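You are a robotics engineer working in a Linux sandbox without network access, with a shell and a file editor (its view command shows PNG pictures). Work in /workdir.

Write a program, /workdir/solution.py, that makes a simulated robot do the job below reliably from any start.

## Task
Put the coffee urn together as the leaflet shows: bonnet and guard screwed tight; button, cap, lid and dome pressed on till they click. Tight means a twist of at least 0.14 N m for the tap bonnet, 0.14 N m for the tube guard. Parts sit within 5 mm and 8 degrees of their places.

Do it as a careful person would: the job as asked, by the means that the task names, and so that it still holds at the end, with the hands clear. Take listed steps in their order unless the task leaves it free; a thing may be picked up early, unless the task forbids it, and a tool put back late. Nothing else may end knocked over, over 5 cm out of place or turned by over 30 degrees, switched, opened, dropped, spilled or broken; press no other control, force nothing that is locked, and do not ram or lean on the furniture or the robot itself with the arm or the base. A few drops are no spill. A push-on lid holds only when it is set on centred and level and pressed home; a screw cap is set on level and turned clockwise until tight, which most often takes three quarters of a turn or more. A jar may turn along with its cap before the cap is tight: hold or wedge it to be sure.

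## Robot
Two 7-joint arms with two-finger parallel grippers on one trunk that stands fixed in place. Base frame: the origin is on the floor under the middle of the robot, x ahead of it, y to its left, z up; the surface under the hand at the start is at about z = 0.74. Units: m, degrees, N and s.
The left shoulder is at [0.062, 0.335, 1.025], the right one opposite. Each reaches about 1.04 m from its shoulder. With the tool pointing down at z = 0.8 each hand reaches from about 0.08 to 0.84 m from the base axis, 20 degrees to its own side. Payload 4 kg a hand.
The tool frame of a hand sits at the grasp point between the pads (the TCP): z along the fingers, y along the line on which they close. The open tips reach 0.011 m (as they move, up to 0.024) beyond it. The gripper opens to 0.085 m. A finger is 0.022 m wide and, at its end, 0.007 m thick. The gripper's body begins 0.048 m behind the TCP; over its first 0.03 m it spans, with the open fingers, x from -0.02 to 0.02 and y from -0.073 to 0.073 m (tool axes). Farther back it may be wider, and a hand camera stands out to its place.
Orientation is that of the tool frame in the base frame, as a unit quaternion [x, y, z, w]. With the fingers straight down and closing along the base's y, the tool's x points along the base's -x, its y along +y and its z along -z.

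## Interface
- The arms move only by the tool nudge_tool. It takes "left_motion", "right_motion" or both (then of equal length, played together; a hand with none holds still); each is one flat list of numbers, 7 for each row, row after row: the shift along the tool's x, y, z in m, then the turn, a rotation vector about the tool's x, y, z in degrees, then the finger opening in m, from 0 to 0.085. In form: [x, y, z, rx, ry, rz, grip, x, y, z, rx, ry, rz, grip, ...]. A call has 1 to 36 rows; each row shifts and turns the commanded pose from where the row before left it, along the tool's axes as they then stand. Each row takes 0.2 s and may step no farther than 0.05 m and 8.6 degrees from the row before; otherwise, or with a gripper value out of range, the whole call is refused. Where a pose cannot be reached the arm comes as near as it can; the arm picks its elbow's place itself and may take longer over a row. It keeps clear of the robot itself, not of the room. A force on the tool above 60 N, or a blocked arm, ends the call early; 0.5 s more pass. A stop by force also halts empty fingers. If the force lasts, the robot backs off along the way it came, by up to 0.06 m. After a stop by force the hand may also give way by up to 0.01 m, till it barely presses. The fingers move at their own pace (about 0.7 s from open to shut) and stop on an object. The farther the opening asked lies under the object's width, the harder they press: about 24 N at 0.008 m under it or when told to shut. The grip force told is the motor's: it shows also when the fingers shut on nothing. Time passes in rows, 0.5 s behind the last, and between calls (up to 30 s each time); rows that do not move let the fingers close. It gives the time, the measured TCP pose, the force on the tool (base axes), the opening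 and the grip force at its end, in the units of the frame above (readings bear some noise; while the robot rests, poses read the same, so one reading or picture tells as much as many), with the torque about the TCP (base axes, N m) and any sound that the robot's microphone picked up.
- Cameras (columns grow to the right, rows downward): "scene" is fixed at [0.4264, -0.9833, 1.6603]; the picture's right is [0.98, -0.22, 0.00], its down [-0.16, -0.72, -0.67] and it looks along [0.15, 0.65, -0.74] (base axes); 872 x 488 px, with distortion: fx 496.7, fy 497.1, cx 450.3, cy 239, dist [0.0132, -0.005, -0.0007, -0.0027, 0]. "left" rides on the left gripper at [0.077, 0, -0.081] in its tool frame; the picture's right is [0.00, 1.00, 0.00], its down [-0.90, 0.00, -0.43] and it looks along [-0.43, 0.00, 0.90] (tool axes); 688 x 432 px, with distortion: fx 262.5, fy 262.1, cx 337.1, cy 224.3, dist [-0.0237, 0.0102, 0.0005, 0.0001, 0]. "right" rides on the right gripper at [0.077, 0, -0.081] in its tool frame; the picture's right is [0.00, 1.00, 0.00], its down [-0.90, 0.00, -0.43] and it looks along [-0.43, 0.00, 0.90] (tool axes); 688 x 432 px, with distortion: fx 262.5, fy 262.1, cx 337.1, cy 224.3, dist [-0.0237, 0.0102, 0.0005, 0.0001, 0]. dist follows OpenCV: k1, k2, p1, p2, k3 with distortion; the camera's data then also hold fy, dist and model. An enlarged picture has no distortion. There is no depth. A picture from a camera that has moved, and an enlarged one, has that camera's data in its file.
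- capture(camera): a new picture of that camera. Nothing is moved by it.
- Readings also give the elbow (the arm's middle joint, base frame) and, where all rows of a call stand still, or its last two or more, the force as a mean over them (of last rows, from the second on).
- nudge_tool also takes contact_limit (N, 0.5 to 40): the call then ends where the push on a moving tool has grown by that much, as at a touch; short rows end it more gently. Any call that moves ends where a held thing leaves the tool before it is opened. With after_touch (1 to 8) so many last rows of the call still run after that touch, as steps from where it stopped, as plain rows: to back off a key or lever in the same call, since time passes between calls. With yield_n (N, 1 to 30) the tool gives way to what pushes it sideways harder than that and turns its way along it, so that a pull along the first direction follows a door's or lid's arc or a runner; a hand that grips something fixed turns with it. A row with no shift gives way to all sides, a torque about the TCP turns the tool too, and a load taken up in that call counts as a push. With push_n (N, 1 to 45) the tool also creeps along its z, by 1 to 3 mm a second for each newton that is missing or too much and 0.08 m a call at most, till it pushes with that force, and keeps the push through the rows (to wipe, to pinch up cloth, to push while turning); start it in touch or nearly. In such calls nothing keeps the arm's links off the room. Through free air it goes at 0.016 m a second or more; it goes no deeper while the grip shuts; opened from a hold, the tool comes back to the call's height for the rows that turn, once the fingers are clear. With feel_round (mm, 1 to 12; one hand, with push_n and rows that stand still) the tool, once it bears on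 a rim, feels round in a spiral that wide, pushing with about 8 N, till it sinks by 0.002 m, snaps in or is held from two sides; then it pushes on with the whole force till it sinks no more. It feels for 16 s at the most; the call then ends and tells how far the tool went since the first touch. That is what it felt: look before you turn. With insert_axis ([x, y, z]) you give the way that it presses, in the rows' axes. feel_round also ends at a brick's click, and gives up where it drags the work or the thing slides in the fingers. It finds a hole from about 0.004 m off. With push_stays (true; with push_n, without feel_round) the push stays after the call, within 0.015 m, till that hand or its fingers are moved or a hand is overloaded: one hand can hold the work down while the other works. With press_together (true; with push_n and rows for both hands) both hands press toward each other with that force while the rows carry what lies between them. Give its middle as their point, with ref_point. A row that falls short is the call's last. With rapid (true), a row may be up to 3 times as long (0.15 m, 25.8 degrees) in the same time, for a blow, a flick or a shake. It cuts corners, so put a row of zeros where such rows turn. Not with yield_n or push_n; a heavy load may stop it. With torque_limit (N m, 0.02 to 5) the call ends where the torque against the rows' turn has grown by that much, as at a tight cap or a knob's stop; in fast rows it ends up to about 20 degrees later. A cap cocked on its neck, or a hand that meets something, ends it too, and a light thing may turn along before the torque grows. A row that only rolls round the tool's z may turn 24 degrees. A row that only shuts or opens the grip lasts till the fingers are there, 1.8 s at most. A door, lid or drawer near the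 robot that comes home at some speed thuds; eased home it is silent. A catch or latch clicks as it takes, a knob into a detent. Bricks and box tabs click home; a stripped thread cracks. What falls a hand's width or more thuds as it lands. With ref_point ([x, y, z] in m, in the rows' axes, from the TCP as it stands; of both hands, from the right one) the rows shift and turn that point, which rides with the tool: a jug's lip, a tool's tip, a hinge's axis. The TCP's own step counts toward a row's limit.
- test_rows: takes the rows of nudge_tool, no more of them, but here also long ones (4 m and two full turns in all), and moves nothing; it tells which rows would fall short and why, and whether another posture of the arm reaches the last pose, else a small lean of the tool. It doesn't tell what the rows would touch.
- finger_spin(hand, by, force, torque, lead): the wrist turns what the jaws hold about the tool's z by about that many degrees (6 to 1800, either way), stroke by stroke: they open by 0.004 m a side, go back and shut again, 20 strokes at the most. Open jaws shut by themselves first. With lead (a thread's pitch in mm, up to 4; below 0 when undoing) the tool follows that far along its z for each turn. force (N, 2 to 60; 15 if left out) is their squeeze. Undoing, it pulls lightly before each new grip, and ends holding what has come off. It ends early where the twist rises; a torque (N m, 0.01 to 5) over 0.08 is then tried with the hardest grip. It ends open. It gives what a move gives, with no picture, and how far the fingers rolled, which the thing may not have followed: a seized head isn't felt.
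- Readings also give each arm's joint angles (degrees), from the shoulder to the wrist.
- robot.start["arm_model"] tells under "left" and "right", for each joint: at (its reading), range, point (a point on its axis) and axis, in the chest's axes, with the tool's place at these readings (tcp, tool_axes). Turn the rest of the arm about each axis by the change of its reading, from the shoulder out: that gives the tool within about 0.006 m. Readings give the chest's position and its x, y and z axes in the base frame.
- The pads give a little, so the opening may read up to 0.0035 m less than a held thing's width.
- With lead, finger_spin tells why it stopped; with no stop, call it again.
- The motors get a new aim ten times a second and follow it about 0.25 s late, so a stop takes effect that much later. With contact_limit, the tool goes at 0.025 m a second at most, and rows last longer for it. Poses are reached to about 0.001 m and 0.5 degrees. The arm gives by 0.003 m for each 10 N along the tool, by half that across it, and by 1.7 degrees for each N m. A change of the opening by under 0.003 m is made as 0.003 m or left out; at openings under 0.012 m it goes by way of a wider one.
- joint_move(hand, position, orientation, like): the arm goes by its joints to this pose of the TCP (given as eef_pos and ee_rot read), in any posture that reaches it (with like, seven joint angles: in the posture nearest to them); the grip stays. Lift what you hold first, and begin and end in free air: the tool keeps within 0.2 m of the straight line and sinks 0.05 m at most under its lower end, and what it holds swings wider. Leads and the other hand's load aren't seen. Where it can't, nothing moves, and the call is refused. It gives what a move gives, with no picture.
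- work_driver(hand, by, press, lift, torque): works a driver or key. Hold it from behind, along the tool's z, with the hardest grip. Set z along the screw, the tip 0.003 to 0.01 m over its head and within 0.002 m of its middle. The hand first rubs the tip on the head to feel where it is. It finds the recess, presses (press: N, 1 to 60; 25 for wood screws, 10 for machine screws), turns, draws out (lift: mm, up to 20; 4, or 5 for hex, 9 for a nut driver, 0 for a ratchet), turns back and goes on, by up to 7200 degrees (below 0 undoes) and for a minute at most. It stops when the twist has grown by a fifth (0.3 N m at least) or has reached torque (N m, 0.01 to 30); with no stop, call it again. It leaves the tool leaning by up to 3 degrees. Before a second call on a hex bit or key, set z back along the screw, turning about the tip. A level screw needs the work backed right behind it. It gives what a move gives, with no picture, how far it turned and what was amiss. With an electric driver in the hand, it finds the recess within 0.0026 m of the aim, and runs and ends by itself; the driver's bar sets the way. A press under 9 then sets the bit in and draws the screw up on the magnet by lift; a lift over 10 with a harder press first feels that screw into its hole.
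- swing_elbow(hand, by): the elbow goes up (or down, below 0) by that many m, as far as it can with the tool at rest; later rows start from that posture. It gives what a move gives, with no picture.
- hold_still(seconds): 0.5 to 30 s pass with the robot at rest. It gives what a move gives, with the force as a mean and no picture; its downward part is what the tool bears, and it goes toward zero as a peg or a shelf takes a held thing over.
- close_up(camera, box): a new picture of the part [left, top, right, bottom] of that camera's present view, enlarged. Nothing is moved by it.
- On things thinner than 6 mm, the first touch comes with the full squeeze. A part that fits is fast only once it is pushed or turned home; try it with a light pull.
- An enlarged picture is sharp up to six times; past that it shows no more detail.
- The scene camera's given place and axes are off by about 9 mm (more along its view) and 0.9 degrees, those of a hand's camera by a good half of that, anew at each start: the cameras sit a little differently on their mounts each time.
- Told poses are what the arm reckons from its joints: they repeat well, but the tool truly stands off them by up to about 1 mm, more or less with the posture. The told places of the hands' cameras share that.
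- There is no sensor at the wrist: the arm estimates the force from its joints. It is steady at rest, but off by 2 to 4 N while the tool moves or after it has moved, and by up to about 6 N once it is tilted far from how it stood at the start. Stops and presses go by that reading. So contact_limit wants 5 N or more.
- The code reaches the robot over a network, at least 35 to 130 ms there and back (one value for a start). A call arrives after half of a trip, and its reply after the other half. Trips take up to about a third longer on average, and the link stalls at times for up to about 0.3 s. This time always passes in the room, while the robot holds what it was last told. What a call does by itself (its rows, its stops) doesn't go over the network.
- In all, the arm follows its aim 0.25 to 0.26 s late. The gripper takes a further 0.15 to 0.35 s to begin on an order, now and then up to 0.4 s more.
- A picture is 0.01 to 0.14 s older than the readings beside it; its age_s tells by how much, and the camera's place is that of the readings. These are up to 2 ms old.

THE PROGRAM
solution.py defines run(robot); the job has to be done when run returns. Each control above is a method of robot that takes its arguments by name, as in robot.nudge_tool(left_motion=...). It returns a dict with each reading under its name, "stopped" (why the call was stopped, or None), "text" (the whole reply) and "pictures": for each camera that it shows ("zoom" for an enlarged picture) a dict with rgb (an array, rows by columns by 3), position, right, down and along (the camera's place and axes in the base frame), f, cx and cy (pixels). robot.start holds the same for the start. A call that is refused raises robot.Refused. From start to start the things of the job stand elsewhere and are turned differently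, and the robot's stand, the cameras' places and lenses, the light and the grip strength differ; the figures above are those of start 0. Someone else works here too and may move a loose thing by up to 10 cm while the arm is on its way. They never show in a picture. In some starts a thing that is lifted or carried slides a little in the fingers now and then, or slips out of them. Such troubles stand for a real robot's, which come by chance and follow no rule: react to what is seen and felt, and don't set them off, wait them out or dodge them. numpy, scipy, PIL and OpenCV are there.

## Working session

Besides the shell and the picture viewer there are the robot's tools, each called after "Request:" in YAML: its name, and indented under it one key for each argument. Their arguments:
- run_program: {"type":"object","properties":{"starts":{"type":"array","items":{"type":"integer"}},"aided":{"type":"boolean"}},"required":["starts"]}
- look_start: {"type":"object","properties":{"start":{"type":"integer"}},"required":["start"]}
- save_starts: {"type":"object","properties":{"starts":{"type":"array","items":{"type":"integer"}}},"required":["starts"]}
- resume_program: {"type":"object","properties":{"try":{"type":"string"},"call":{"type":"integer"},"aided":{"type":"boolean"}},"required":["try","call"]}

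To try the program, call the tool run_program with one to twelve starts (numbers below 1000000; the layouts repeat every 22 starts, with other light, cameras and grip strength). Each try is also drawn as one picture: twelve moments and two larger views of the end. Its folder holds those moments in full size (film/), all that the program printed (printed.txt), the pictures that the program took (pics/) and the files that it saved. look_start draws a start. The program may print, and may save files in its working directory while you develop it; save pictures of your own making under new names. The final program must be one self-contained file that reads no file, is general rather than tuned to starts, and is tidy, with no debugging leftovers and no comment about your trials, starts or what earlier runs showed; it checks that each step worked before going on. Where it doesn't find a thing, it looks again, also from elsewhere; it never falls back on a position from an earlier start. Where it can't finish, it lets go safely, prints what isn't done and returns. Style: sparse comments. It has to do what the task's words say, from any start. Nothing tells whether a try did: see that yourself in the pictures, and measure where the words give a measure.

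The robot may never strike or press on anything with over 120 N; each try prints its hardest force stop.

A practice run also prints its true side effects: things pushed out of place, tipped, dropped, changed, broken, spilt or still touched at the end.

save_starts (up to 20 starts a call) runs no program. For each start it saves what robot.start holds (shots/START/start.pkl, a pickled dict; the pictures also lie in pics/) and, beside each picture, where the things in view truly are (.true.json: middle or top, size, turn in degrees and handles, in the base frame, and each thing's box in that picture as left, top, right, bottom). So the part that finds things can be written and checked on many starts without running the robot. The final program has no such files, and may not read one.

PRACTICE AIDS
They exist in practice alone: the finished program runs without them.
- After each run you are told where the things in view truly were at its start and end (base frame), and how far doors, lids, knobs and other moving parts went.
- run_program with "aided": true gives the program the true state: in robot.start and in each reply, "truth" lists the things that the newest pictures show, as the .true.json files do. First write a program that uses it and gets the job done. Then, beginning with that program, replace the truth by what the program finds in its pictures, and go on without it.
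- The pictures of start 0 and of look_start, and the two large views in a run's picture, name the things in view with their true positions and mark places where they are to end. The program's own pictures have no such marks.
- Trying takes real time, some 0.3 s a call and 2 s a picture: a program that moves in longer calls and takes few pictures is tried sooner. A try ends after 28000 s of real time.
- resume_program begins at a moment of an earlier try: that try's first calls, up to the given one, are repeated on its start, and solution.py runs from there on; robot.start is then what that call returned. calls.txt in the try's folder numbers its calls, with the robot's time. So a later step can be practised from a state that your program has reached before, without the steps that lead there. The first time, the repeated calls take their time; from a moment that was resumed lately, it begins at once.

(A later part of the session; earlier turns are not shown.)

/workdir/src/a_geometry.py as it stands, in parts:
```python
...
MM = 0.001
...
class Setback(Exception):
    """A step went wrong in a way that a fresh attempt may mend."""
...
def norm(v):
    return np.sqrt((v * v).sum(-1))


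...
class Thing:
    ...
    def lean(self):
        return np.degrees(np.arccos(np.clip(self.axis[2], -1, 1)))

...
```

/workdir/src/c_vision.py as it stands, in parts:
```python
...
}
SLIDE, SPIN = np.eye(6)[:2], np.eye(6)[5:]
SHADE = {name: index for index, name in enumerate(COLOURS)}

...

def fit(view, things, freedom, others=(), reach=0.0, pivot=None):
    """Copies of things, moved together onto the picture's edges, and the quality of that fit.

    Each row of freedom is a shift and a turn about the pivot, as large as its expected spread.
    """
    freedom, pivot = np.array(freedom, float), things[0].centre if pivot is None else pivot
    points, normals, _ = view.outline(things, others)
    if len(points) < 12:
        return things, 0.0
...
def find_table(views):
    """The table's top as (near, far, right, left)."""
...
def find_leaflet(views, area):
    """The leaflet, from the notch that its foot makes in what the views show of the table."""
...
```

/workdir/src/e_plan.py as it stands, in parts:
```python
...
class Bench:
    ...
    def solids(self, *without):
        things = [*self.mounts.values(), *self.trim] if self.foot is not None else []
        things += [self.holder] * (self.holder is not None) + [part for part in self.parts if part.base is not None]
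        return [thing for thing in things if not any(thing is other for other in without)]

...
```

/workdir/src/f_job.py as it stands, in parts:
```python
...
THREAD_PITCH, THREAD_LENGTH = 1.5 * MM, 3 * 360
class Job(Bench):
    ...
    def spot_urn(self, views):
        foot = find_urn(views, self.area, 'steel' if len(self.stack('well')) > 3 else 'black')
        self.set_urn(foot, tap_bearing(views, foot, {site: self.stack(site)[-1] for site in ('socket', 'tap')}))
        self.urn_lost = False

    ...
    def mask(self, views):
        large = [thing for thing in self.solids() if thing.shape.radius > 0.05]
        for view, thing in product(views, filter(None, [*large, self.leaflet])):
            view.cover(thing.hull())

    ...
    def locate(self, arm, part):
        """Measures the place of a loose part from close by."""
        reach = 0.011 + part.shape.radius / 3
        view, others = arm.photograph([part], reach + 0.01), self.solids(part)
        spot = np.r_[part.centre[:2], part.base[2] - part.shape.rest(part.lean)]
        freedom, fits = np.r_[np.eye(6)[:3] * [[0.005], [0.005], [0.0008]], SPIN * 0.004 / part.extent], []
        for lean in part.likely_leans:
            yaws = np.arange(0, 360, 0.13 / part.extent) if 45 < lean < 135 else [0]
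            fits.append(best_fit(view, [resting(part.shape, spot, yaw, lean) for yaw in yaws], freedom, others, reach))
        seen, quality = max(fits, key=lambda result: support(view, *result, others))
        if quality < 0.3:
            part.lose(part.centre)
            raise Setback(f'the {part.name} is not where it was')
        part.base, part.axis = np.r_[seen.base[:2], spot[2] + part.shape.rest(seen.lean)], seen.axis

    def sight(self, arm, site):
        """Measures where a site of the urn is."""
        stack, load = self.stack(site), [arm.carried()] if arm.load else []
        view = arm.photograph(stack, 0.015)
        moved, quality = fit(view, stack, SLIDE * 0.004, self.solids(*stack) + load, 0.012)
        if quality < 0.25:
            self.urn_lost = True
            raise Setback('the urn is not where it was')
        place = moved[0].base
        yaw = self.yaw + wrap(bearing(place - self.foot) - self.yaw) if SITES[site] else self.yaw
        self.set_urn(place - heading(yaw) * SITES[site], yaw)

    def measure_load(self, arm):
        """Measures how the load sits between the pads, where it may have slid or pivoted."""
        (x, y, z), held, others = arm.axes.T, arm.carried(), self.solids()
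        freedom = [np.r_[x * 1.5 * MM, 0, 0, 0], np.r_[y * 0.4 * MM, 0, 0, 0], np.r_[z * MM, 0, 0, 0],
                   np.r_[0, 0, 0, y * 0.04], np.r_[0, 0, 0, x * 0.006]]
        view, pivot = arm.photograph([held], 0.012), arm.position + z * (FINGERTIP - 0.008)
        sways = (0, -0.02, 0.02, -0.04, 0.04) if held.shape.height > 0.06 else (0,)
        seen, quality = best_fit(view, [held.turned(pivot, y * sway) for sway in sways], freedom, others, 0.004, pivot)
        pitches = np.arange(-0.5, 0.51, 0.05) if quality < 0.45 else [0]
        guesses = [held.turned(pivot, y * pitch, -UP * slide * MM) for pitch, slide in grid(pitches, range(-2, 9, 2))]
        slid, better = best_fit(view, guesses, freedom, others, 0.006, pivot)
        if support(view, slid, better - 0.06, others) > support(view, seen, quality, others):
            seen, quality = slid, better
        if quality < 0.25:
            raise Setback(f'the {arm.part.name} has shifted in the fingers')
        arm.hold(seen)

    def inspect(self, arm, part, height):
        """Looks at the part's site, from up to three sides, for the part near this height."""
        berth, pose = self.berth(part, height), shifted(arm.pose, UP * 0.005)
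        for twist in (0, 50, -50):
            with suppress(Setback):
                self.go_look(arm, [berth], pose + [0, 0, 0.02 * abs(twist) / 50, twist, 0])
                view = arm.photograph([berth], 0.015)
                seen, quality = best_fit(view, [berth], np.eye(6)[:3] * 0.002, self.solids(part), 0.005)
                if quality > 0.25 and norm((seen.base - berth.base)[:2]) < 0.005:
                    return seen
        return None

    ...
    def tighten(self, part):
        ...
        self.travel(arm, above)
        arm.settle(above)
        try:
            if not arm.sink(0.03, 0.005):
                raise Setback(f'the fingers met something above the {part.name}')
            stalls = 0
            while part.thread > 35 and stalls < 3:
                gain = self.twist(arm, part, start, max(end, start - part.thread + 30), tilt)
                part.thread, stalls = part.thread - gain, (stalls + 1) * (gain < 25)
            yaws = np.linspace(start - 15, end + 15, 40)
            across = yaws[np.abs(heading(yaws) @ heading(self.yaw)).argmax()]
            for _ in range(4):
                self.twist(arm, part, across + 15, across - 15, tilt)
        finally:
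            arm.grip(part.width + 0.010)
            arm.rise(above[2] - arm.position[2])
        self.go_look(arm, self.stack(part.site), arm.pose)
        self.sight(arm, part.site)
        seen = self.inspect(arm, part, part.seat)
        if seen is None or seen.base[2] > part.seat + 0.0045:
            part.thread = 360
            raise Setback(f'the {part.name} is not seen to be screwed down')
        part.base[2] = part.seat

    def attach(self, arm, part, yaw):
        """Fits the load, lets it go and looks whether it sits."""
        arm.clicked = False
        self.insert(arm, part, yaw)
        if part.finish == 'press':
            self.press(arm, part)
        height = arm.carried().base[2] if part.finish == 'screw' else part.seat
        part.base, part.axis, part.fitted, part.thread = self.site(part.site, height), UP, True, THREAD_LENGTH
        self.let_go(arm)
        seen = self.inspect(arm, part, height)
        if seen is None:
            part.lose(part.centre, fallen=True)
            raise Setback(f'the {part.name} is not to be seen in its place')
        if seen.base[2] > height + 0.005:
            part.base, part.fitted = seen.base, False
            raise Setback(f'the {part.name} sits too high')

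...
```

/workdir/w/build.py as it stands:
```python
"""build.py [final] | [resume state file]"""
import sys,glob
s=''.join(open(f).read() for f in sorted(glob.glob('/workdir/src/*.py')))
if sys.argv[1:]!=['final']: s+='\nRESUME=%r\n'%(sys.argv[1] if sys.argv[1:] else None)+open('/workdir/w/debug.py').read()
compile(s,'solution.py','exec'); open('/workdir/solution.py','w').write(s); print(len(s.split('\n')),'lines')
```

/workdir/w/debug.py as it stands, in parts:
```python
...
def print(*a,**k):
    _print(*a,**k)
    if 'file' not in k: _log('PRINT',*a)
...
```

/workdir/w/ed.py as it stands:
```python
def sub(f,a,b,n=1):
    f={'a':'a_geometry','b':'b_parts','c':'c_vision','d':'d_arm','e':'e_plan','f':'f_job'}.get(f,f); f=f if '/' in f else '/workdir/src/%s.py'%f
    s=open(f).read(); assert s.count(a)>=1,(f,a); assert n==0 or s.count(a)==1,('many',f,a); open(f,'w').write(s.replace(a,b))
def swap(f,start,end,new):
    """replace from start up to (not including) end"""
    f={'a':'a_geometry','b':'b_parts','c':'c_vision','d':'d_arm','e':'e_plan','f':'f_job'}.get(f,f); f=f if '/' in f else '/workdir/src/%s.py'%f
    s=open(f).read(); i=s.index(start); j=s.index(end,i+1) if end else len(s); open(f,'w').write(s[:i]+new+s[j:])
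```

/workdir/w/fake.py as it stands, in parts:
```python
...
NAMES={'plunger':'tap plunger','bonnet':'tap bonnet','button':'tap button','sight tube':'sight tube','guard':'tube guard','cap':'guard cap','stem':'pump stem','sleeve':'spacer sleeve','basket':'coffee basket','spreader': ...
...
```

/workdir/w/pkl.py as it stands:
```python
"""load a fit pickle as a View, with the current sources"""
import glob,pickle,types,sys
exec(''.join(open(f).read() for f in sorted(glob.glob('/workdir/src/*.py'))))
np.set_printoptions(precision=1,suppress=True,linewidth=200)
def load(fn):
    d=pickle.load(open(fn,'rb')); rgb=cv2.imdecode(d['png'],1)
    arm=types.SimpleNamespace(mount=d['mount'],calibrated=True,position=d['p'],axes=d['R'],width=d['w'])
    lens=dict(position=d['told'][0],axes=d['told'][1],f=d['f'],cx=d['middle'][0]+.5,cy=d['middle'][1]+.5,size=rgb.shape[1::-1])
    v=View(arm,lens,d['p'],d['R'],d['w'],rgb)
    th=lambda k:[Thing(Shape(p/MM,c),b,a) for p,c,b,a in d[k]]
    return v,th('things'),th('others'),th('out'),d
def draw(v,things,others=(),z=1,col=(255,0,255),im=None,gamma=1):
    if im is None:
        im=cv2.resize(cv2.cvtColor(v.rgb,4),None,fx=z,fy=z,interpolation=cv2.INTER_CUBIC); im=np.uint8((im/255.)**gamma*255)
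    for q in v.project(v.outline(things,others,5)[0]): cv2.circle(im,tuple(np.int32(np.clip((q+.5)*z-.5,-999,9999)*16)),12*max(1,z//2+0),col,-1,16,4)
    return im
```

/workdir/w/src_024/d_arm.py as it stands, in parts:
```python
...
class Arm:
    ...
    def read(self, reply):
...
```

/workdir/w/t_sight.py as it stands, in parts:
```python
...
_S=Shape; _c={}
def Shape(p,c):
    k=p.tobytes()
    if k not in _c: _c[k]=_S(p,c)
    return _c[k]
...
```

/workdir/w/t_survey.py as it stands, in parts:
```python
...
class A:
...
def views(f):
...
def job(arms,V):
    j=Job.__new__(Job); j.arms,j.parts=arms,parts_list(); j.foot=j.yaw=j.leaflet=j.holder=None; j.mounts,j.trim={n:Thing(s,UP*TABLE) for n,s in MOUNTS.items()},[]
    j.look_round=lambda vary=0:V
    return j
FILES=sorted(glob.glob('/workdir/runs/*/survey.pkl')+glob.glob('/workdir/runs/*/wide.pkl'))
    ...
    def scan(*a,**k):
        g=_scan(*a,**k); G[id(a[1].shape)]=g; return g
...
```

```bash
cd /workdir; sed -i 's/k=p.tobytes()/k=np.array(p,float).tobytes()/' w/t_sight.py; sed -i 's/^def Shape(p,c):/def Shape(p,c="steel"):/' w/t_sight.py; (python3 w/t_sight.py plunger bonnet button tube guard cap > /tmp/a.txt 2>&1 & python3 w/t_sight.py stem sleeve basket spreader lid dome >/tmp/b.txt 2>&1 & wait); cat /tmp/a.txt /tmp/b.txt
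```

```text
Traceback (most recent call last):
  File "/workdir/w/t_sight.py", line 19, in <module>
    dl=max((pickle.load(open(f,'rb')) for f in g),key=lambda d:d['q']); pr,_,b,a=dl['out'][0]
ValueError: max() iterable argument is empty
stem 0 mean [ 0.1  0.2 -0. ] sd [0.6 0.7 0. ] max [1.1 1.6 0. ] q med 0.46 min 0.39
stem 1 mean [ 0.1  0.1 -0.7] sd [0.6 0.7 0.3] max [1.2 1.6 1.2] q med 0.54 min 0.47
stem 2 mean [ 0.   0.1 -1.3] sd [0.6 0.7 0.6] max [1.2 1.7 2.4] q med 0.58 min 0.52
sleeve 0 mean [-1.1 -0.  -0. ] sd [0.6 0.6 0. ] max [2.4 1.5 0. ] q med 0.46 min 0.30
sleeve 1 mean [-1.2 -0.1 -0.2] sd [0.6 0.6 0.5] max [2.4 1.5 1.3] q med 0.50 min 0.37
sleeve 2 mean [-1.2 -0.1 -0.3] sd [0.6 0.7 0.7] max [2.3 1.5 1.6] q med 0.50 min 0.38
basket 0 mean [-0.1 -0.1 -0. ] sd [1.  0.6 0. ] max [2.5 1.1 0. ] q med 0.46 min 0.28
basket 1 mean [ 0.1 -0.1 -0.4] sd [0.7 0.6 0.6] max [1.5 1.1 1.5] q med 0.51 min 0.37
basket 2 mean [ 0.2 -0.2 -0.7] sd [0.6 0.6 0.9] max [1.1 1.1 2.9] q med 0.53 min 0.47
spreader 0 mean [-0.6  0.1 -0. ] sd [0.9 0.7 0. ] max [2.7 1.5 0. ] q med 0.44 min 0.30
spreader 1 mean [-0.4  0.1 -0.3] sd [0.8 0.7 0.5] max [2.6 1.4 1.1] q med 0.47 min 0.34
spreader 2 mean [-0.4  0.  -0.4] sd [0.9 0.7 0.9] max [2.5 1.5 2.8] q med 0.48 min 0.34
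lid 0 mean [-0. -0. -0.] sd [0.8 0.6 0. ] max [1.8 1.8 0. ] q med 0.52 min 0.41
lid 1 mean [ 0.1 -0.1 -0.3] sd [0.8 0.6 0.5] max [1.7 1.8 1.1] q med 0.56 min 0.42
lid 2 mean [ 0.2 -0.1 -0.5] sd [0.8 0.6 0.7] max [1.5 1.8 1.9] q med 0.57 min 0.44
dome 0 mean [ 0.3 -0.1  0. ] sd [0.6 0.5 0. ] max [1.2 1.3 0. ] q med 0.43 min 0.26
dome 1 mean [0.1 0.  0.9] sd [0.6 0.5 0.7] max [1.2 1.2 2. ] q med 0.66 min 0.55
dome 2 mean [0.1 0.1 1. ] sd [0.6 0.5 0.8] max [1.2 1.3 2.3] q med 0.67 min 0.57
```

```bash
cd /workdir; sed -i 's/^        dl=max((pickle/        if not g: continue\n        dl=max((pickle/' w/t_sight.py; (python3 w/t_sight.py plunger bonnet button > /tmp/a.txt 2>&1 & python3 w/t_sight.py tube guard cap >/tmp/b.txt 2>&1 & wait); cat /tmp/a.txt /tmp/b.txt
```

```text
plunger 0 mean [-0.3 -0.1  0. ] sd [0.5 0.5 0. ] max [1.4 1.5 0. ] q med 0.58 min 0.43
plunger 1 mean [-0.2 -0.1  0.2] sd [0.5 0.5 0.2] max [1.3 1.5 0.7] q med 0.60 min 0.48
plunger 2 mean [-0.2 -0.1  0.3] sd [0.6 0.5 1. ] max [1.4 1.5 2.7] q med 0.61 min 0.50
bonnet 0 mean [-0.  -0.2  0. ] sd [0.8 0.8 0. ] max [1.8 2.6 0. ] q med 0.50 min 0.45
bonnet 1 mean [-0.  -0.1  0.1] sd [0.8 0.8 0.1] max [1.9 2.6 0.3] q med 0.51 min 0.45
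bonnet 2 mean [ 0.  -0.1  0.2] sd [0.8 0.8 0.8] max [1.9 2.6 1.9] q med 0.51 min 0.45
button 0 mean [-0.1 -0.1  0. ] sd [0.5 0.6 0. ] max [1.1 1.3 0. ] q med 0.51 min 0.40
button 1 mean [ 0.1 -0.1  0.4] sd [0.6 0.6 0.4] max [1.1 1.3 1.1] q med 0.53 min 0.42
button 2 mean [ 0.3 -0.1  1.2] sd [0.6 0.6 1.1] max [1.4 1.3 3.2] q med 0.59 min 0.50
tube 0 mean [0.4 0.1 0. ] sd [1.  0.6 0. ] max [4.  1.4 0. ] q med 0.69 min 0.57
tube 1 mean [0.4 0.1 0.2] sd [1.  0.6 0.1] max [4.  1.4 0.5] q med 0.69 min 0.59
tube 2 mean [0.5 0.1 0.6] sd [1.  0.6 0.5] max [4.1 1.4 1.6] q med 0.69 min 0.62
guard 0 mean [ 0.3 -0.1  0. ] sd [0.8 0.7 0. ] max [2.6 1.7 0. ] q med 0.59 min 0.50
guard 1 mean [ 0.3 -0.1  0.1] sd [0.8 0.7 0.1] max [2.6 1.7 0.1] q med 0.59 min 0.50
guard 2 mean [ 0.4 -0.1  0.3] sd [0.8 0.7 0.2] max [2.7 1.7 0.7] q med 0.59 min 0.50
cap 0 mean [-0.5  0.1  0. ] sd [0.5 0.3 0. ] max [1.5 0.7 0. ] q med 0.52 min 0.38
cap 1 mean [-0.4  0.1  0.3] sd [0.6 0.3 0.2] max [1.5 0.7 0.8] q med 0.54 min 0.38
cap 2 mean [-0.2  0.1  1. ] sd [0.6 0.3 0.8] max [1.4 0.7 3. ] q med 0.55 min 0.45
```

```bash
cd /workdir; grep -n "SLIDE\|SPIN" src/*.py; python3 - <<'E'
exec(open('/workdir/w/ed.py').read())
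sub('c',"SLIDE, SPIN = np.eye(6)[:2], np.eye(6)[5:]\n","")
sub('c',"def fit(view,",'''def play(sideways, upward, spin=0.0):
    """The freedom of a thing that keeps its lean."""
    return np.diag([sideways, sideways, upward, 0, 0, spin])[[0, 1, 2, 5]]


def fit(view,''')
sub('f',"freedom, fits = np.r_[np.eye(6)[:3] * [[0.005], [0.005], [0.0008]], SPIN * 0.004 / part.extent], []","freedom, fits = play(0.005, 0.0008, 0.004 / part.extent), []")
sub('f',"fit(view, stack, SLIDE * 0.004,","fit(view, stack, play(0.004, 0.0015),")
sub('f',"[berth], np.eye(6)[:3] * 0.002,","[berth], play(0.002, 0.002),")
sub('f',"np.r_[y * 0.4 * MM, 0, 0, 0]","np.r_[y * 0.8 * MM, 0, 0, 0]")
sub('f',"""                part.thread, stalls = part.thread - gain, (stalls + 1) * (gain < 25)
""","""                part.thread, stalls = part.thread - gain, (stalls + 1) * (gain < 25)
                part.base[2] = part.seat + THREAD_PITCH * part.thread / 360
""")
sub('f',"""        part.base[2] = part.seat

    def attach""","""
    def attach""")
E
sed -i 's/02\[1-9\]/02[3-9]/' w/t_load.py; (python3 w/t_load.py bonnet plunger > /tmp/a.txt 2>&1 & python3 w/t_load.py tube  >/tmp/b.txt 2>&1 & wait); cat /tmp/a.txt /tmp/b.txt; grep -h "< measure_load" runs/025_start38/log.txt | head -3
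```

```text
src/c_vision.py:14:SLIDE, SPIN = np.eye(6)[:2], np.eye(6)[5:]
src/f_job.py:120:        freedom, fits = np.r_[np.eye(6)[:3] * [[0.005], [0.005], [0.0008]], SPIN * 0.004 / part.extent], []
src/f_job.py:134:        moved, quality = fit(view, stack, SLIDE * 0.004, self.solids(*stack) + load, 0.012)
bonnet 23:13 -0.0,-1.0,-0.6 t1.2/0 q72 | 23:16 -0.2,-0.8,-0.7 t1.2/0 q73 | 23:17 2.4,-0.7,-2.7 t0.5/0 q69 | 23:18 0.6,-2.8,-0.7 t1.5/0 q64 | 23:22 -0.9,0.5,0.2 t1.8/0 q67 | 23:23 -0.1,-1.3,0.2 t1.5/0 q81 | 23:24 0.2,-0.2,-1.2 t1.4/0 q79 | 23:26 -0.7,0.2,0.4 t1.6/0 q79 | 24:25 -0.8,-0.1,-0.1 t1.4/0 q80 | 24:27 0.4,-0.4,-1.5 t1.9/0 q66 | 24:28 -1.1,-0.9,-0.1 t1.4/0 q77 | 24:29 0.4,2.1,0.4 t1.1/0 q79 | 24:30 -0.9,-0.0,0.0 t0.8/0 q79 | 24:33 -0.4,0.3,0.2 t1.6/1 q79 | 24:34 0.3,1.3,0.3 t1.5/0 q81 | 24:36 1.2,-0.8,-1.4 t1.0/0 q73 | 25:29 0.8,1.5,-0.7 t1.1/0 q80 | 25:31 -0.5,-0.4,-0.6 t0.8/0 q77 | 25:32 0.7,0.0,-1.4 t0.7/0 q72 | 25:35 0.0,-0.7,-1.8 t1.0/0 q72 | 25:36 0.3,-1.4,-0.9 t0.9/0 q73 | 25:37 -0.7,-0.8,-0.6 t0.7/0 q72 | 25:38 -0.3,-1.8,0.8 t1.8/1 q72 | 25:39 2.0,-0.7,-1.9 t0.6/0 q73
plunger 23:13 0.7,-0.9,0.0 t0.6/0 q82 | 23:16 -0.8,-1.5,0.4 t0.7/0 q63 | 23:17 1.7,-0.4,0.9 t0.2/0 q36 | 23:18 2.4,-1.6,-0.2 t0.6/0 q78 | 23:22 -0.0,1.1,0.0 t0.3/0 q72 | 23:23 0.0,-0.3,0.3 t0.4/0 q74 | 23:24 -0.7,0.1,-0.9 t0.5/0 q83 | 23:26 -0.4,-0.1,-0.8 t0.3/0 q81 | 24:25 -0.8,0.2,0.1 t0.3/0 q80 | 24:27 -0.1,-0.7,-0.3 t0.5/0 q53 | 24:28 -0.5,-0.4,-0.3 t0.4/0 q75 | 24:29 1.6,2.0,-0.2 t0.3/0 q78 | 24:30 1.4,0.3,0.4 t0.3/0 q80 | 24:33 -0.8,-0.2,-0.1 t0.6/0 q80 | 24:34 0.7,0.6,0.3 t0.3/0 q81 | 24:36 0.3,-1.0,0.2 t1.4/0 q66 | 25:29 0.9,2.3,-0.8 t0.8/0 q74 | 25:31 -0.8,-1.0,-0.2 t0.9/0 q68 | 25:32 -1.1,0.4,-0.2 t1.2/1 q60 | 25:35 -0.3,-0.7,-1.1 t1.3/0 q81 | 25:36 0.5,-1.0,-0.1 t0.9/0 q63 | 25:37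 -1.1,-0.3,-0.5 t0.3/0 q78 | 25:38 0.2,-1.6,0.0 t0.2/0 q72 | 25:39 1.1,-1.0,-0.8 t0.6/0 q57
tube 23:13 -0.5,-0.9,-0.1 t0.8/0 q67 | 23:16 -0.3,-1.1,0.3 t0.5/0 q67 | 23:17 1.7,0.3,-0.1 t0.4/0 q65 | 23:18 1.5,-3.1,0.2 t0.6/0 q59 | 23:18 0.9,-3.0,0.7 t3.2/3 q61 | 23:22 -0.4,0.1,-0.4 t0.4/0 q71 | 23:23 0.5,-0.6,-0.8 t0.5/0 q75 | 23:24 -1.1,-0.6,-0.1 t0.8/0 q62 | 23:26 -0.9,0.1,-0.3 t0.4/0 q76 | 24:25 -1.1,0.2,0.6 t0.3/0 q70 | 24:27 -0.5,-0.7,-0.8 t0.7/0 q66 | 24:28 -0.6,-0.1,0.1 t0.2/0 q67 | 24:29 1.9,2.1,0.2 t0.4/0 q76 | 24:30 -0.6,-0.0,0.4 t0.5/0 q68 | 24:33 -0.7,-0.2,-0.8 t0.3/0 q73 | 24:34 0.3,0.0,-0.5 t0.5/0 q79 | 24:36 0.2,-1.3,-0.5 t0.9/0 q66 | 25:29 4.2,2.0,-3.6 t1.1/0 q79 | 25:29 3.8,2.1,-3.6 t0.9/2 q75 | 25:31 -0.8,-1.1,-0.5 t0.7/0 q70 | 25:32 0.3,0.1,0.1 t0.6/1 q69 | 25:35 -0.9,-0.7,-0.4 t1.1/0 q72 | 25:36 -0.2,-0.7,-0.2 t0.7/0 q64 | 25:37 -1.3,-0.1,0.1 t0.5/0 q68 | 25:38 -0.3,-2.5,0.0 t0.7/1 q62 | 25:39 1.2,-0.7,-2.2 t0.3/0 q64
43 t78 < measure_load err [-0.9  1.  -0.6] tilt 0.6/0 cpu0.5
64 t109 < measure_load err [-0.2 -0.2 -0.7] tilt 0.6/1 cpu1.7
180 t310 < measure_load err [-1.5  2.  -0.3] tilt 0.5/0 cpu0.6
```

```bash
cd /workdir; python3 - <<'E'
exec(open('/workdir/w/ed.py').read())
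sub('f',"""            raise Setback(f'the {part.name} is not seen to be screwed down')
""","""            raise Setback(f'the {part.name} is not seen to be screwed down')
        part.base[2] = part.seat
""")
E
cat > w/t_disc.py <<'E'
import sys
args=sys.argv[1:]; sys.argv=sys.argv[:1]
exec(open('/workdir/w/t_survey.py').read().split("if __name__")[0])
for f in [f for f in FILES if any(a in f for a in args)]:
    arms,V,T=views(f)
    if not T: continue
    j=job(arms,V); j.area=find_table(V); j.spot_urn(V); j.mask(V); j.leaflet=find_leaflet(V,j.area); j.mask(V)
    P=[p for p in j.parts if p.name in('basket','spreader','lid')]; s=''
    for p in P:
        g=scan(V,p,j.area+[0,-0.05,0.012,-0.012],0.007,[*j.solids(),j.leaflet])
        s+=' %s:'%p.name[:3]+'/'.join('%2.0f'%(100*max([x[0] for x in g if norm((x[1].centre-T[NAMES[q.name]]['centre'])[:2])<0.04]+[0])) for q in P)
    print(f.split('/')[3],s,flush=True)
E
(python3 w/t_disc.py runs/025 021_start6 021_start8 > /tmp/a.txt 2>&1 & python3 w/t_disc.py runs/024 021_start1 >/tmp/b.txt 2>&1 & wait); cat /tmp/a.txt /tmp/b.txt
```

```text
021_start6  bas:21/22/ 7 spr:10/44/ 7 lid:17/13/29
021_start8  bas:30/19/ 9 spr:10/46/ 7 lid:20/13/37
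025_start29  bas:28/20/ 8 spr: 9/40/ 7 lid:19/12/42
025_start31  bas:28/20/ 8 spr:11/31/ 7 lid:20/ 9/41
025_start32  bas:32/20/ 6 spr:10/39/ 6 lid:16/15/44
025_start35  bas:32/22/ 6 spr:14/43/ 7 lid:22/ 9/41
025_start36  bas:31/20/10 spr: 8/44/ 9 lid:17/12/38
025_start37  bas:27/21/ 6 spr:16/36/ 6 lid:22/10/38
025_start38  bas:27/20/ 9 spr:14/42/ 7 lid:19/15/37
025_start39  bas:28/24/ 8 spr:15/49/ 7 lid:20/14/38
021_start10  bas:32/25/ 9 spr:10/45/ 6 lid:21/17/45
021_start11  bas:33/22/ 6 spr: 9/49/ 7 lid:20/13/48
021_start12  bas:29/20/ 6 spr: 9/43/ 7 lid:23/13/34
021_start14  bas:34/21/10 spr: 9/51/ 8 lid:19/13/45
021_start15  bas:21/23/ 7 spr:12/34/ 6 lid:18/ 9/34
024_start25  bas:31/23/ 7 spr:11/51/ 6 lid:20/12/41
024_start27  bas:29/23/ 6 spr:12/34/ 7 lid:17/15/39
024_start28  bas:25/22/ 5 spr: 9/41/ 5 lid:15/13/36
024_start29  bas:27/20/ 8 spr: 9/42/ 6 lid:19/12/43
024_start30  bas:34/21/ 7 spr:10/49/ 6 lid:23/13/49
024_start33  bas:34/22/ 7 spr:10/49/ 6 lid:21/13/49
024_start34  bas:25/22/ 8 spr:10/31/ 6 lid:17/10/44
024_start36  bas:31/20/ 9 spr: 8/43/ 8 lid:17/12/40
```

```bash
cd /workdir; python3 w/build.py
```

```text
1739 lines
```

Request:
run_program:
  starts: [40,41,44,45,46,47,48,49]
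  aided: true

```text
start 40: the program ran to its end; ended at 451 s after 283 calls; force stops 0; side effects: none; picture: runs/026_start40/film.png
truly, at the start (base frame, m): urn body middle [0.63, -0.15, 0.842], turned -90.0 degrees; tap plunger middle [0.518, -0.45, 0.765], turned -5.0 degrees; sight tube middle [0.716, -0.397, 0.787], turned -117.0 degrees; pump stem middle [0.613, -0.369, 0.804], turned -93.0 degrees; spacer sleeve middle [0.754, -0.322, 0.75], turned 34.0 degrees; coffee basket middle [0.73, 0.061, 0.76], turned -173.0 degrees; spreader plate middle [0.759, 0.246, 0.749], turned -78.0 degrees; tap bonnet middle [0.597, -0.292, 0.747], turned -49.0 degrees; tap button middle [0.567, -0.541, 0.749], turned -140.0 degrees; tube guard middle [0.45, -0.514, 0.752], turned 153.0 degrees; guard cap middle [0.709, -0.507, 0.747], turned 149.0 degrees; urn lid middle [0.503, 0.104, 0.76], turned -31.0 degrees; lid dome middle [0.437, -0.247, 0.754], turned -5.0 degrees; tube holder middle [0.716, -0.397, 0.751], turned -117.0 degrees
truly, at the end (base frame, m): urn body middle [0.63, -0.15, 0.842], turned -90.0 degrees; tap plunger middle [0.51, -0.15, 0.843], turned 47.0 degrees; sight tube middle [0.716, -0.397, 0.787], turned -117.0 degrees; pump stem middle [0.613, -0.369, 0.804], turned -93.0 degrees; spacer sleeve middle [0.754, -0.322, 0.75], turned 34.0 degrees; coffee basket middle [0.73, 0.061, 0.76], turned -173.0 degrees; spreader plate middle [0.759, 0.246, 0.749], turned -78.0 degrees; tap bonnet middle [0.661, -0.315, 0.747], turned -43.0 degrees; tap button middle [0.567, -0.541, 0.749], turned -140.0 degrees; tube guard middle [0.45, -0.514, 0.752], turned 153.0 degrees; guard cap middle [0.709, -0.507, 0.747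], turned 149.0 degrees; urn lid middle [0.503, 0.104, 0.76], turned -31.0 degrees; lid dome middle [0.437, -0.247, 0.754], turned -5.0 degrees
Trying again: the bonnet is not where it was.
Trying again: no hand can bring the bonnet to the urn.
Trying again: no hand can bring the bonnet to the urn.
Trying again: no hand can bring the bonnet to the urn.
Trying again: no hand can bring the bonnet to the urn.
Trying again: no hand can bring the bonnet to the urn.
Trying again: no hand can bring the bonnet to the urn.
Trying again: no hand can bring the bonnet to the urn.
Trying again: no hand can bring the bonnet to the urn.
Trying again: no hand can bring the bonnet to the urn.
Trying again: no hand can bring the bonnet to the urn.
Trying again: no hand can bring the bonnet to the urn.
Stopping: the bonnet could not be fitted.
Not done: bonnet, button, sight tube, guard, cap, stem, sleeve, basket, spreader, lid, dome.
calls 283, robot time 451, cpu 85, mem 392 MB

start 41: the program ran to its end; ended at 790 s after 494 calls; force stops 0; side effects: none; picture: runs/026_start41/film.png
truly, at the start (base frame, m): urn body middle [0.613, -0.151, 0.842], turned 84.0 degrees; tap plunger middle [0.833, -0.207, 0.765], turned 72.0 degrees; sight tube middle [0.669, -0.523, 0.787], turned -100.0 degrees; pump stem middle [0.648, -0.612, 0.804], turned 111.0 degrees; spacer sleeve middle [0.583, -0.342, 0.75], turned -13.0 degrees; coffee basket middle [0.762, 0.061, 0.76], turned -94.0 degrees; spreader plate middle [0.749, 0.264, 0.749], turned -34.0 degrees; tap bonnet middle [0.665, -0.392, 0.747], turned -90.0 degrees; tap button middle [0.508, -0.298, 0.749], turned 134.0 degrees; tube guard middle [0.78, -0.436, 0.752], turned 128.0 degrees; guard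 cap middle [0.5, -0.546, 0.747], turned 124.0 degrees; urn lid middle [0.544, 0.159, 0.76], turned -83.0 degrees; lid dome middle [0.521, -0.368, 0.754], turned -113.0 degrees; tube holder middle [0.669, -0.523, 0.751], turned -100.0 degrees
truly, at the end (base frame, m): urn body middle [0.617, -0.15, 0.842], turned 83.0 degrees; sight tube middle [0.675, -0.157, 0.878], turned -82.0 degrees; pump stem middle [0.565, -0.144, 0.872], turned 157.0 degrees; spacer sleeve middle [0.565, -0.144, 0.871], turned 13.0 degrees; coffee basket middle [0.565, -0.144, 0.901], turned -132.0 degrees; spreader plate middle [0.564, -0.143, 0.93], turned -67.0 degrees; tap bonnet middle [0.735, -0.164, 0.843], turned -117.0 degrees; tap button middle [0.735, -0.164, 0.867], turned 69.0 degrees; tube guard middle [0.675, -0.157, 0.88], turned -12.0 degrees; guard cap middle [0.675, -0.157, 0.924], turned 166.0 degrees; urn lid middle [0.564, -0.144, 0.958], turned -109.0 degrees; lid dome middle [0.564, -0.144, 0.983], turned -88.0 degrees
The urn is together.
calls 494, robot time 790, cpu 50, mem 371 MB

start 44: the program ran to its end; ended at 844 s after 548 calls; force stops 0; side effects: none; picture: runs/026_start44/film.png
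truly, at the start (base frame, m): urn body middle [0.642, -0.22, 0.842], turned 96.0 degrees; tap plunger middle [0.48, 0.033, 0.765], turned -32.0 degrees; sight tube middle [0.742, -0.58, 0.787], turned -103.0 degrees; pump stem middle [0.545, -0.441, 0.804], turned 113.0 degrees; spacer sleeve middle [0.526, -0.592, 0.75], turned 69.0 degrees; coffee basket middle [0.711, 0.008, 0.76], turned -75.0 degrees; spreader plate middle [0.751, 0.188, 0.749], turned 33.0 degrees; tap bonnet middle [0.659, -0.413, 0.747], turned -20.0 degrees; tap button middle [0.518, -0.501, 0.749], turned 1.0 degrees; tube guard middle [0.429, -0.183, 0.752], turned 114.0 degrees; guard cap middle [0.425, -0.385, 0.747], turned 116.0 degrees; urn lid middle [0.51, 0.166, 0.76], turned 11.0 degrees; lid dome middle [0.531, -0.017, 0.754], turned 85.0 degrees; tube holder middle [0.742, -0.58, 0.751], turned -103.0 degrees
truly, at the end (base frame, m): urn body middle [0.646, -0.217, 0.842], turned 94.0 degrees; tap plunger middle [0.764, -0.209, 0.843], turned -128.0 degrees; sight tube middle [0.705, -0.213, 0.878], turned -74.0 degrees; pump stem middle [0.593, -0.22, 0.872], turned 138.0 degrees; spacer sleeve middle [0.592, -0.22, 0.871], turned 110.0 degrees; coffee basket middle [0.592, -0.22, 0.901], turned -100.0 degrees; spreader plate middle [0.592, -0.22, 0.93], turned 80.0 degrees; tap bonnet middle [0.764, -0.209, 0.843], turned 42.0 degrees; tap button middle [0.764, -0.209, 0.867], turned -30.0 degrees; tube guard middle [0.704, -0.213, 0.88], turned 56.0 degrees; guard cap middle [0.704, -0.213, 0.924], turned -121.0 degrees; urn lid middle [0.593, -0.22, 0.958], turned -30.0 degrees; lid dome middle [0.593, -0.22, 0.983], turned 63.0 degrees
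Trying again: the lid slipped out of the fingers.
The urn is together.
calls 548, robot time 844, cpu 53, mem 383 MB

start 45: the program ran to its end; ended at 851 s after 556 calls; force stops 0; side effects: none; picture: runs/026_start45/film.png
truly, at the start (base frame, m): urn body middle [0.686, -0.174, 0.842], turned -83.0 degrees; tap plunger middle [0.754, -0.346, 0.765], turned 158.0 degrees; sight tube middle [0.603, -0.343, 0.787], turned -104.0 degrees; pump stem middle [0.501, -0.365, 0.804], turned 14.0 degrees; spacer sleeve middle [0.707, -0.366, 0.75], turned 68.0 degrees; coffee basket middle [0.674, 0.106, 0.76], turned -102.0 degrees; spreader plate middle [0.923, 0.215, 0.749], turned 113.0 degrees; tap bonnet middle [0.624, -0.457, 0.747], turned 44.0 degrees; tap button middle [0.476, -0.187, 0.749], turned -148.0 degrees; tube guard middle [0.522, 0.04, 0.752], turned 176.0 degrees; guard cap middle [0.683, -0.432, 0.747], turned 123.0 degrees; urn lid middle [0.613, 0.353, 0.76], turned -44.0 degrees; lid dome middle [0.653, -0.017, 0.754], turned 62.0 degrees; tube holder middle [0.603, -0.343, 0.751], turned -104.0 degrees
truly, at the end (base frame, m): urn body middle [0.682, -0.176, 0.842], turned -86.0 degrees; tap plunger middle [0.563, -0.184, 0.843], turned 96.0 degrees; sight tube middle [0.624, -0.181, 0.878], turned -89.0 degrees; pump stem middle [0.736, -0.172, 0.872], turned -28.0 degrees; spacer sleeve middle [0.735, -0.172, 0.871], turned 73.0 degrees; coffee basket middle [0.736, -0.172, 0.901], turned -142.0 degrees; spreader plate middle [0.735, -0.172, 0.93], turned 82.0 degrees; tap bonnet middle [0.564, -0.185, 0.843], turned 24.0 degrees; tap button middle [0.563, -0.184, 0.867], turned 100.0 degrees; tube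 guard middle [0.623, -0.18, 0.88], turned -107.0 degrees; guard cap middle [0.623, -0.18, 0.924], turned 147.0 degrees; urn lid middle [0.735, -0.172, 0.958], turned -122.0 degrees; lid dome middle [0.735, -0.172, 0.983], turned 92.0 degrees; tube holder middle [0.603, -0.343, 0.751], turned -104.0 degrees
Trying again: the fingers missed the button.
Trying again: the button is not where it was.
The urn is together.
calls 556, robot time 851, cpu 55, mem 397 MB

start 46: the program ran to its end; ended at 809 s after 515 calls; force stops 0; side effects: none; picture: runs/026_start46/film.png
truly, at the start (base frame, m): urn body middle [0.595, -0.092, 0.842], turned -81.0 degrees; tap plunger middle [0.506, -0.265, 0.765], turned -104.0 degrees; sight tube middle [0.602, -0.303, 0.787], turned -81.0 degrees; pump stem middle [0.449, -0.518, 0.804], turned 118.0 degrees; spacer sleeve middle [0.388, -0.155, 0.75], turned -118.0 degrees; coffee basket middle [0.649, 0.12, 0.76], turned 5.0 degrees; spreader plate middle [0.675, 0.386, 0.749], turned -153.0 degrees; tap bonnet middle [0.576, -0.375, 0.747], turned -142.0 degrees; tap button middle [0.401, -0.307, 0.749], turned 23.0 degrees; tube guard middle [0.541, 0.111, 0.752], turned 88.0 degrees; guard cap middle [0.596, -0.436, 0.747], turned 119.0 degrees; urn lid middle [0.472, 0.396, 0.76], turned -68.0 degrees; lid dome middle [0.381, 0.036, 0.754], turned -62.0 degrees; tube holder middle [0.602, -0.303, 0.751], turned -81.0 degrees; leaflet middle [0.814, -0.453, 0.873], turned -91.0 degrees
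truly, at the end (base frame, m): urn body middle [0.591, -0.096, 0.842], turned -82.0 degrees; tap plunger middle [0.474, -0.113, 0.843], turned -69.0 degrees; sight tube middle [0.534, -0.105, 0.878], turned -73.0 degrees; spacer sleeve middle [0.645, -0.089, 0.871], turned -13.0 degrees; coffee basket middle [0.645, -0.089, 0.901], turned 49.0 degrees; spreader plate middle [0.645, -0.089, 0.93], turned 106.0 degrees; tap bonnet middle [0.474, -0.113, 0.843], turned -106.0 degrees; tap button middle [0.474, -0.113, 0.867], turned 76.0 degrees; tube guard middle [0.533, -0.105, 0.88], turned 132.0 degrees; guard cap middle [0.533, -0.105, 0.924], turned 156.0 degrees; urn lid middle [0.644, -0.089, 0.958], turned -38.0 degrees; lid dome middle [0.644, -0.089, 0.983], turned 2.0 degrees; tube holder middle [0.602, -0.303, 0.751], turned -81.0 degrees
Trying again: the guard is not where it was.
The urn is together.
calls 515, robot time 809, cpu 55, mem 389 MB

start 47: the program ran to its end; ended at 911 s after 565 calls; force stops 0; side effects: none; picture: runs/026_start47/film.png
truly, at the start (base frame, m): urn body middle [0.532, -0.239, 0.842], turned -85.0 degrees; tap plunger middle [0.659, -0.461, 0.765], turned 127.0 degrees; sight tube middle [0.539, -0.494, 0.787], turned -60.0 degrees; pump stem middle [0.679, -0.396, 0.804], turned 102.0 degrees; spacer sleeve middle [0.477, -0.499, 0.75], turned 100.0 degrees; coffee basket middle [0.656, -0.034, 0.76], turned 91.0 degrees; spreader plate middle [0.77, 0.191, 0.749], turned 168.0 degrees; tap bonnet middle [0.403, -0.579, 0.747], turned 156.0 degrees; tap button middle [0.545, -0.574, 0.749], turned -117.0 degrees; tube guard middle [0.402, -0.441, 0.752], turned -111.0 degrees; guard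 cap middle [0.465, -0.612, 0.747], turned 54.0 degrees; urn lid middle [0.452, 0.139, 0.76], turned -125.0 degrees; lid dome middle [0.431, -0.051, 0.754], turned -57.0 degrees; tube holder middle [0.539, -0.494, 0.751], turned -60.0 degrees
truly, at the end (base frame, m): urn body middle [0.53, -0.24, 0.842], turned -86.0 degrees; sight tube middle [0.471, -0.244, 0.878], turned -28.0 degrees; coffee basket middle [0.583, -0.236, 0.901], turned 78.0 degrees; spreader plate middle [0.583, -0.236, 0.93], turned 87.0 degrees; tap bonnet middle [0.411, -0.248, 0.843], turned -125.0 degrees; tap button middle [0.412, -0.248, 0.867], turned -76.0 degrees; tube guard middle [0.471, -0.244, 0.88], turned 150.0 degrees; guard cap middle [0.471, -0.244, 0.924], turned 87.0 degrees; urn lid middle [0.583, -0.236, 0.958], turned 179.0 degrees; lid dome middle [0.583, -0.236, 0.983], turned -84.0 degrees; tube holder middle [0.539, -0.494, 0.751], turned -60.0 degrees
Trying again: the cap is not where it was.
Trying again: the spreader slipped out of the fingers.
The urn is together.
calls 565, robot time 911, cpu 54, mem 376 MB

start 48: the program ran to its end; ended at 798 s after 501 calls; force stops 0; side effects: none; picture: runs/026_start48/film.png
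truly, at the start (base frame, m): urn body middle [0.58, -0.05, 0.842], turned -90.0 degrees; tap plunger middle [0.389, 0.062, 0.765], turned -100.0 degrees; sight tube middle [0.668, -0.364, 0.787], turned -68.0 degrees; pump stem middle [0.565, -0.242, 0.804], turned 37.0 degrees; spacer sleeve middle [0.461, -0.388, 0.75], turned 93.0 degrees; coffee basket middle [0.738, 0.172, 0.76], turned 107.0 degrees; spreader plate middle [0.63, 0.359, 0.749], turned 82.0 degrees; tap bonnet middle [0.672, -0.258, 0.747], turned -95.0 degrees; tap button middle [0.455, -0.207, 0.749], turned 115.0 degrees; tube guard middle [0.54, -0.488, 0.752], turned -64.0 degrees; guard cap middle [0.542, -0.355, 0.747], turned -140.0 degrees; urn lid middle [0.472, 0.292, 0.76], turned 177.0 degrees; lid dome middle [0.387, -0.094, 0.754], turned -17.0 degrees
truly, at the end (base frame, m): urn body middle [0.579, -0.053, 0.842], turned -92.0 degrees; tap plunger middle [0.46, -0.05, 0.843], turned -115.0 degrees; sight tube middle [0.521, -0.052, 0.878], turned -64.0 degrees; pump stem middle [0.633, -0.055, 0.872], turned 82.0 degrees; spacer sleeve middle [0.634, -0.055, 0.871], turned 30.0 degrees; coffee basket middle [0.633, -0.056, 0.901], turned 40.0 degrees; spreader plate middle [0.632, -0.055, 0.93], turned 105.0 degrees; tap bonnet middle [0.461, -0.05, 0.843], turned -69.0 degrees; tap button middle [0.46, -0.05, 0.867], turned 148.0 degrees; tube guard middle [0.52, -0.052, 0.88], turned 138.0 degrees; guard cap middle [0.52, -0.052, 0.924], turned -106.0 degrees; urn lid middle [0.632, -0.055, 0.958], turned -138.0 degrees; lid dome middle [0.632, -0.055, 0.983], turned 47.0 degrees; tube holder middle [0.668, -0.364, 0.751], turned -68.0 degrees
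The urn is together.
calls 501, robot time 798, cpu 50, mem 387 MB

start 49: the program ran to its end; ended at 1533 s after 1053 calls; force stops 0; side effects: none; picture: runs/026_start49/film.png
truly, at the start (base frame, m): urn body middle [0.62, -0.09, 0.842], turned 94.0 degrees; tap plunger middle [0.542, -0.329, 0.765], turned 26.0 degrees; sight tube middle [0.542, -0.409, 0.787], turned -93.0 degrees; pump stem middle [0.406, -0.103, 0.804], turned -109.0 degrees; spacer sleeve middle [0.684, -0.4, 0.75], turned 133.0 degrees; coffee basket middle [0.63, 0.135, 0.76], turned -122.0 degrees; spreader plate middle [0.666, 0.332, 0.749], turned 14.0 degrees; tap bonnet middle [0.475, -0.258, 0.747], turned 10.0 degrees; tap button middle [0.681, -0.477, 0.749], turned 141.0 degrees; tube guard middle [0.646, -0.344, 0.752], turned -95.0 degrees; guard cap middle [0.416, -0.196, 0.747], turned -68.0 degrees; urn lid middle [0.414, 0.317, 0.76], turned 141.0 degrees; lid dome middle [0.435, 0.057, 0.754], turned -10.0 degrees; tube holder middle [0.542, -0.409, 0.751], turned -93.0 degrees
truly, at the end (base frame, m): urn body middle [0.624, -0.089, 0.842], turned 92.0 degrees; tap plunger middle [0.743, -0.085, 0.843], turned -33.0 degrees; sight tube middle [0.683, -0.087, 0.878], turned -141.0 degrees; pump stem middle [0.571, -0.091, 0.872], turned -140.0 degrees; spacer sleeve middle [0.57, -0.091, 0.871], turned 170.0 degrees; coffee basket middle [0.57, -0.091, 0.901], turned 164.0 degrees; spreader plate middle [0.57, -0.091, 0.93], turned 27.0 degrees; tap bonnet middle [0.743, -0.085, 0.843], turned -87.0 degrees; tap button middle [0.743, -0.085, 0.867], turned -157.0 degrees; tube guard middle [0.683, -0.087, 0.88], turned -144.0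 degrees; guard cap middle [0.683, -0.087, 0.924], turned -172.0 degrees; urn lid middle [0.571, -0.091, 0.958], turned 5.0 degrees; lid dome middle [0.57, -0.091, 0.985], turned -32.0 degrees; tube holder middle [0.542, -0.409, 0.751], turned -93.0 degrees
Trying again: the guard slipped out of the fingers.
Trying again: the stem slipped out of the fingers.
Trying again: the sleeve slipped out of the fingers.
Trying again: the dome slipped out of the fingers.
Trying again: the dome is not to be seen.
Trying again: the dome is not to be seen.
Trying again: the dome is not to be seen.
Trying again: the dome is not to be seen.
Trying again: the dome is not to be seen.
Trying again: the dome is not to be seen.
Trying again: the dome is not to be seen.
Trying again: the dome is not to be seen.
Trying again: the dome is not to be seen.
Trying again: the dome is not to be seen.
Trying again: the dome is not to be seen.
Stopping: the dome could not be fitted.
Not done: dome.
calls 1053, robot time 1533, cpu 97, mem 385 MB
```

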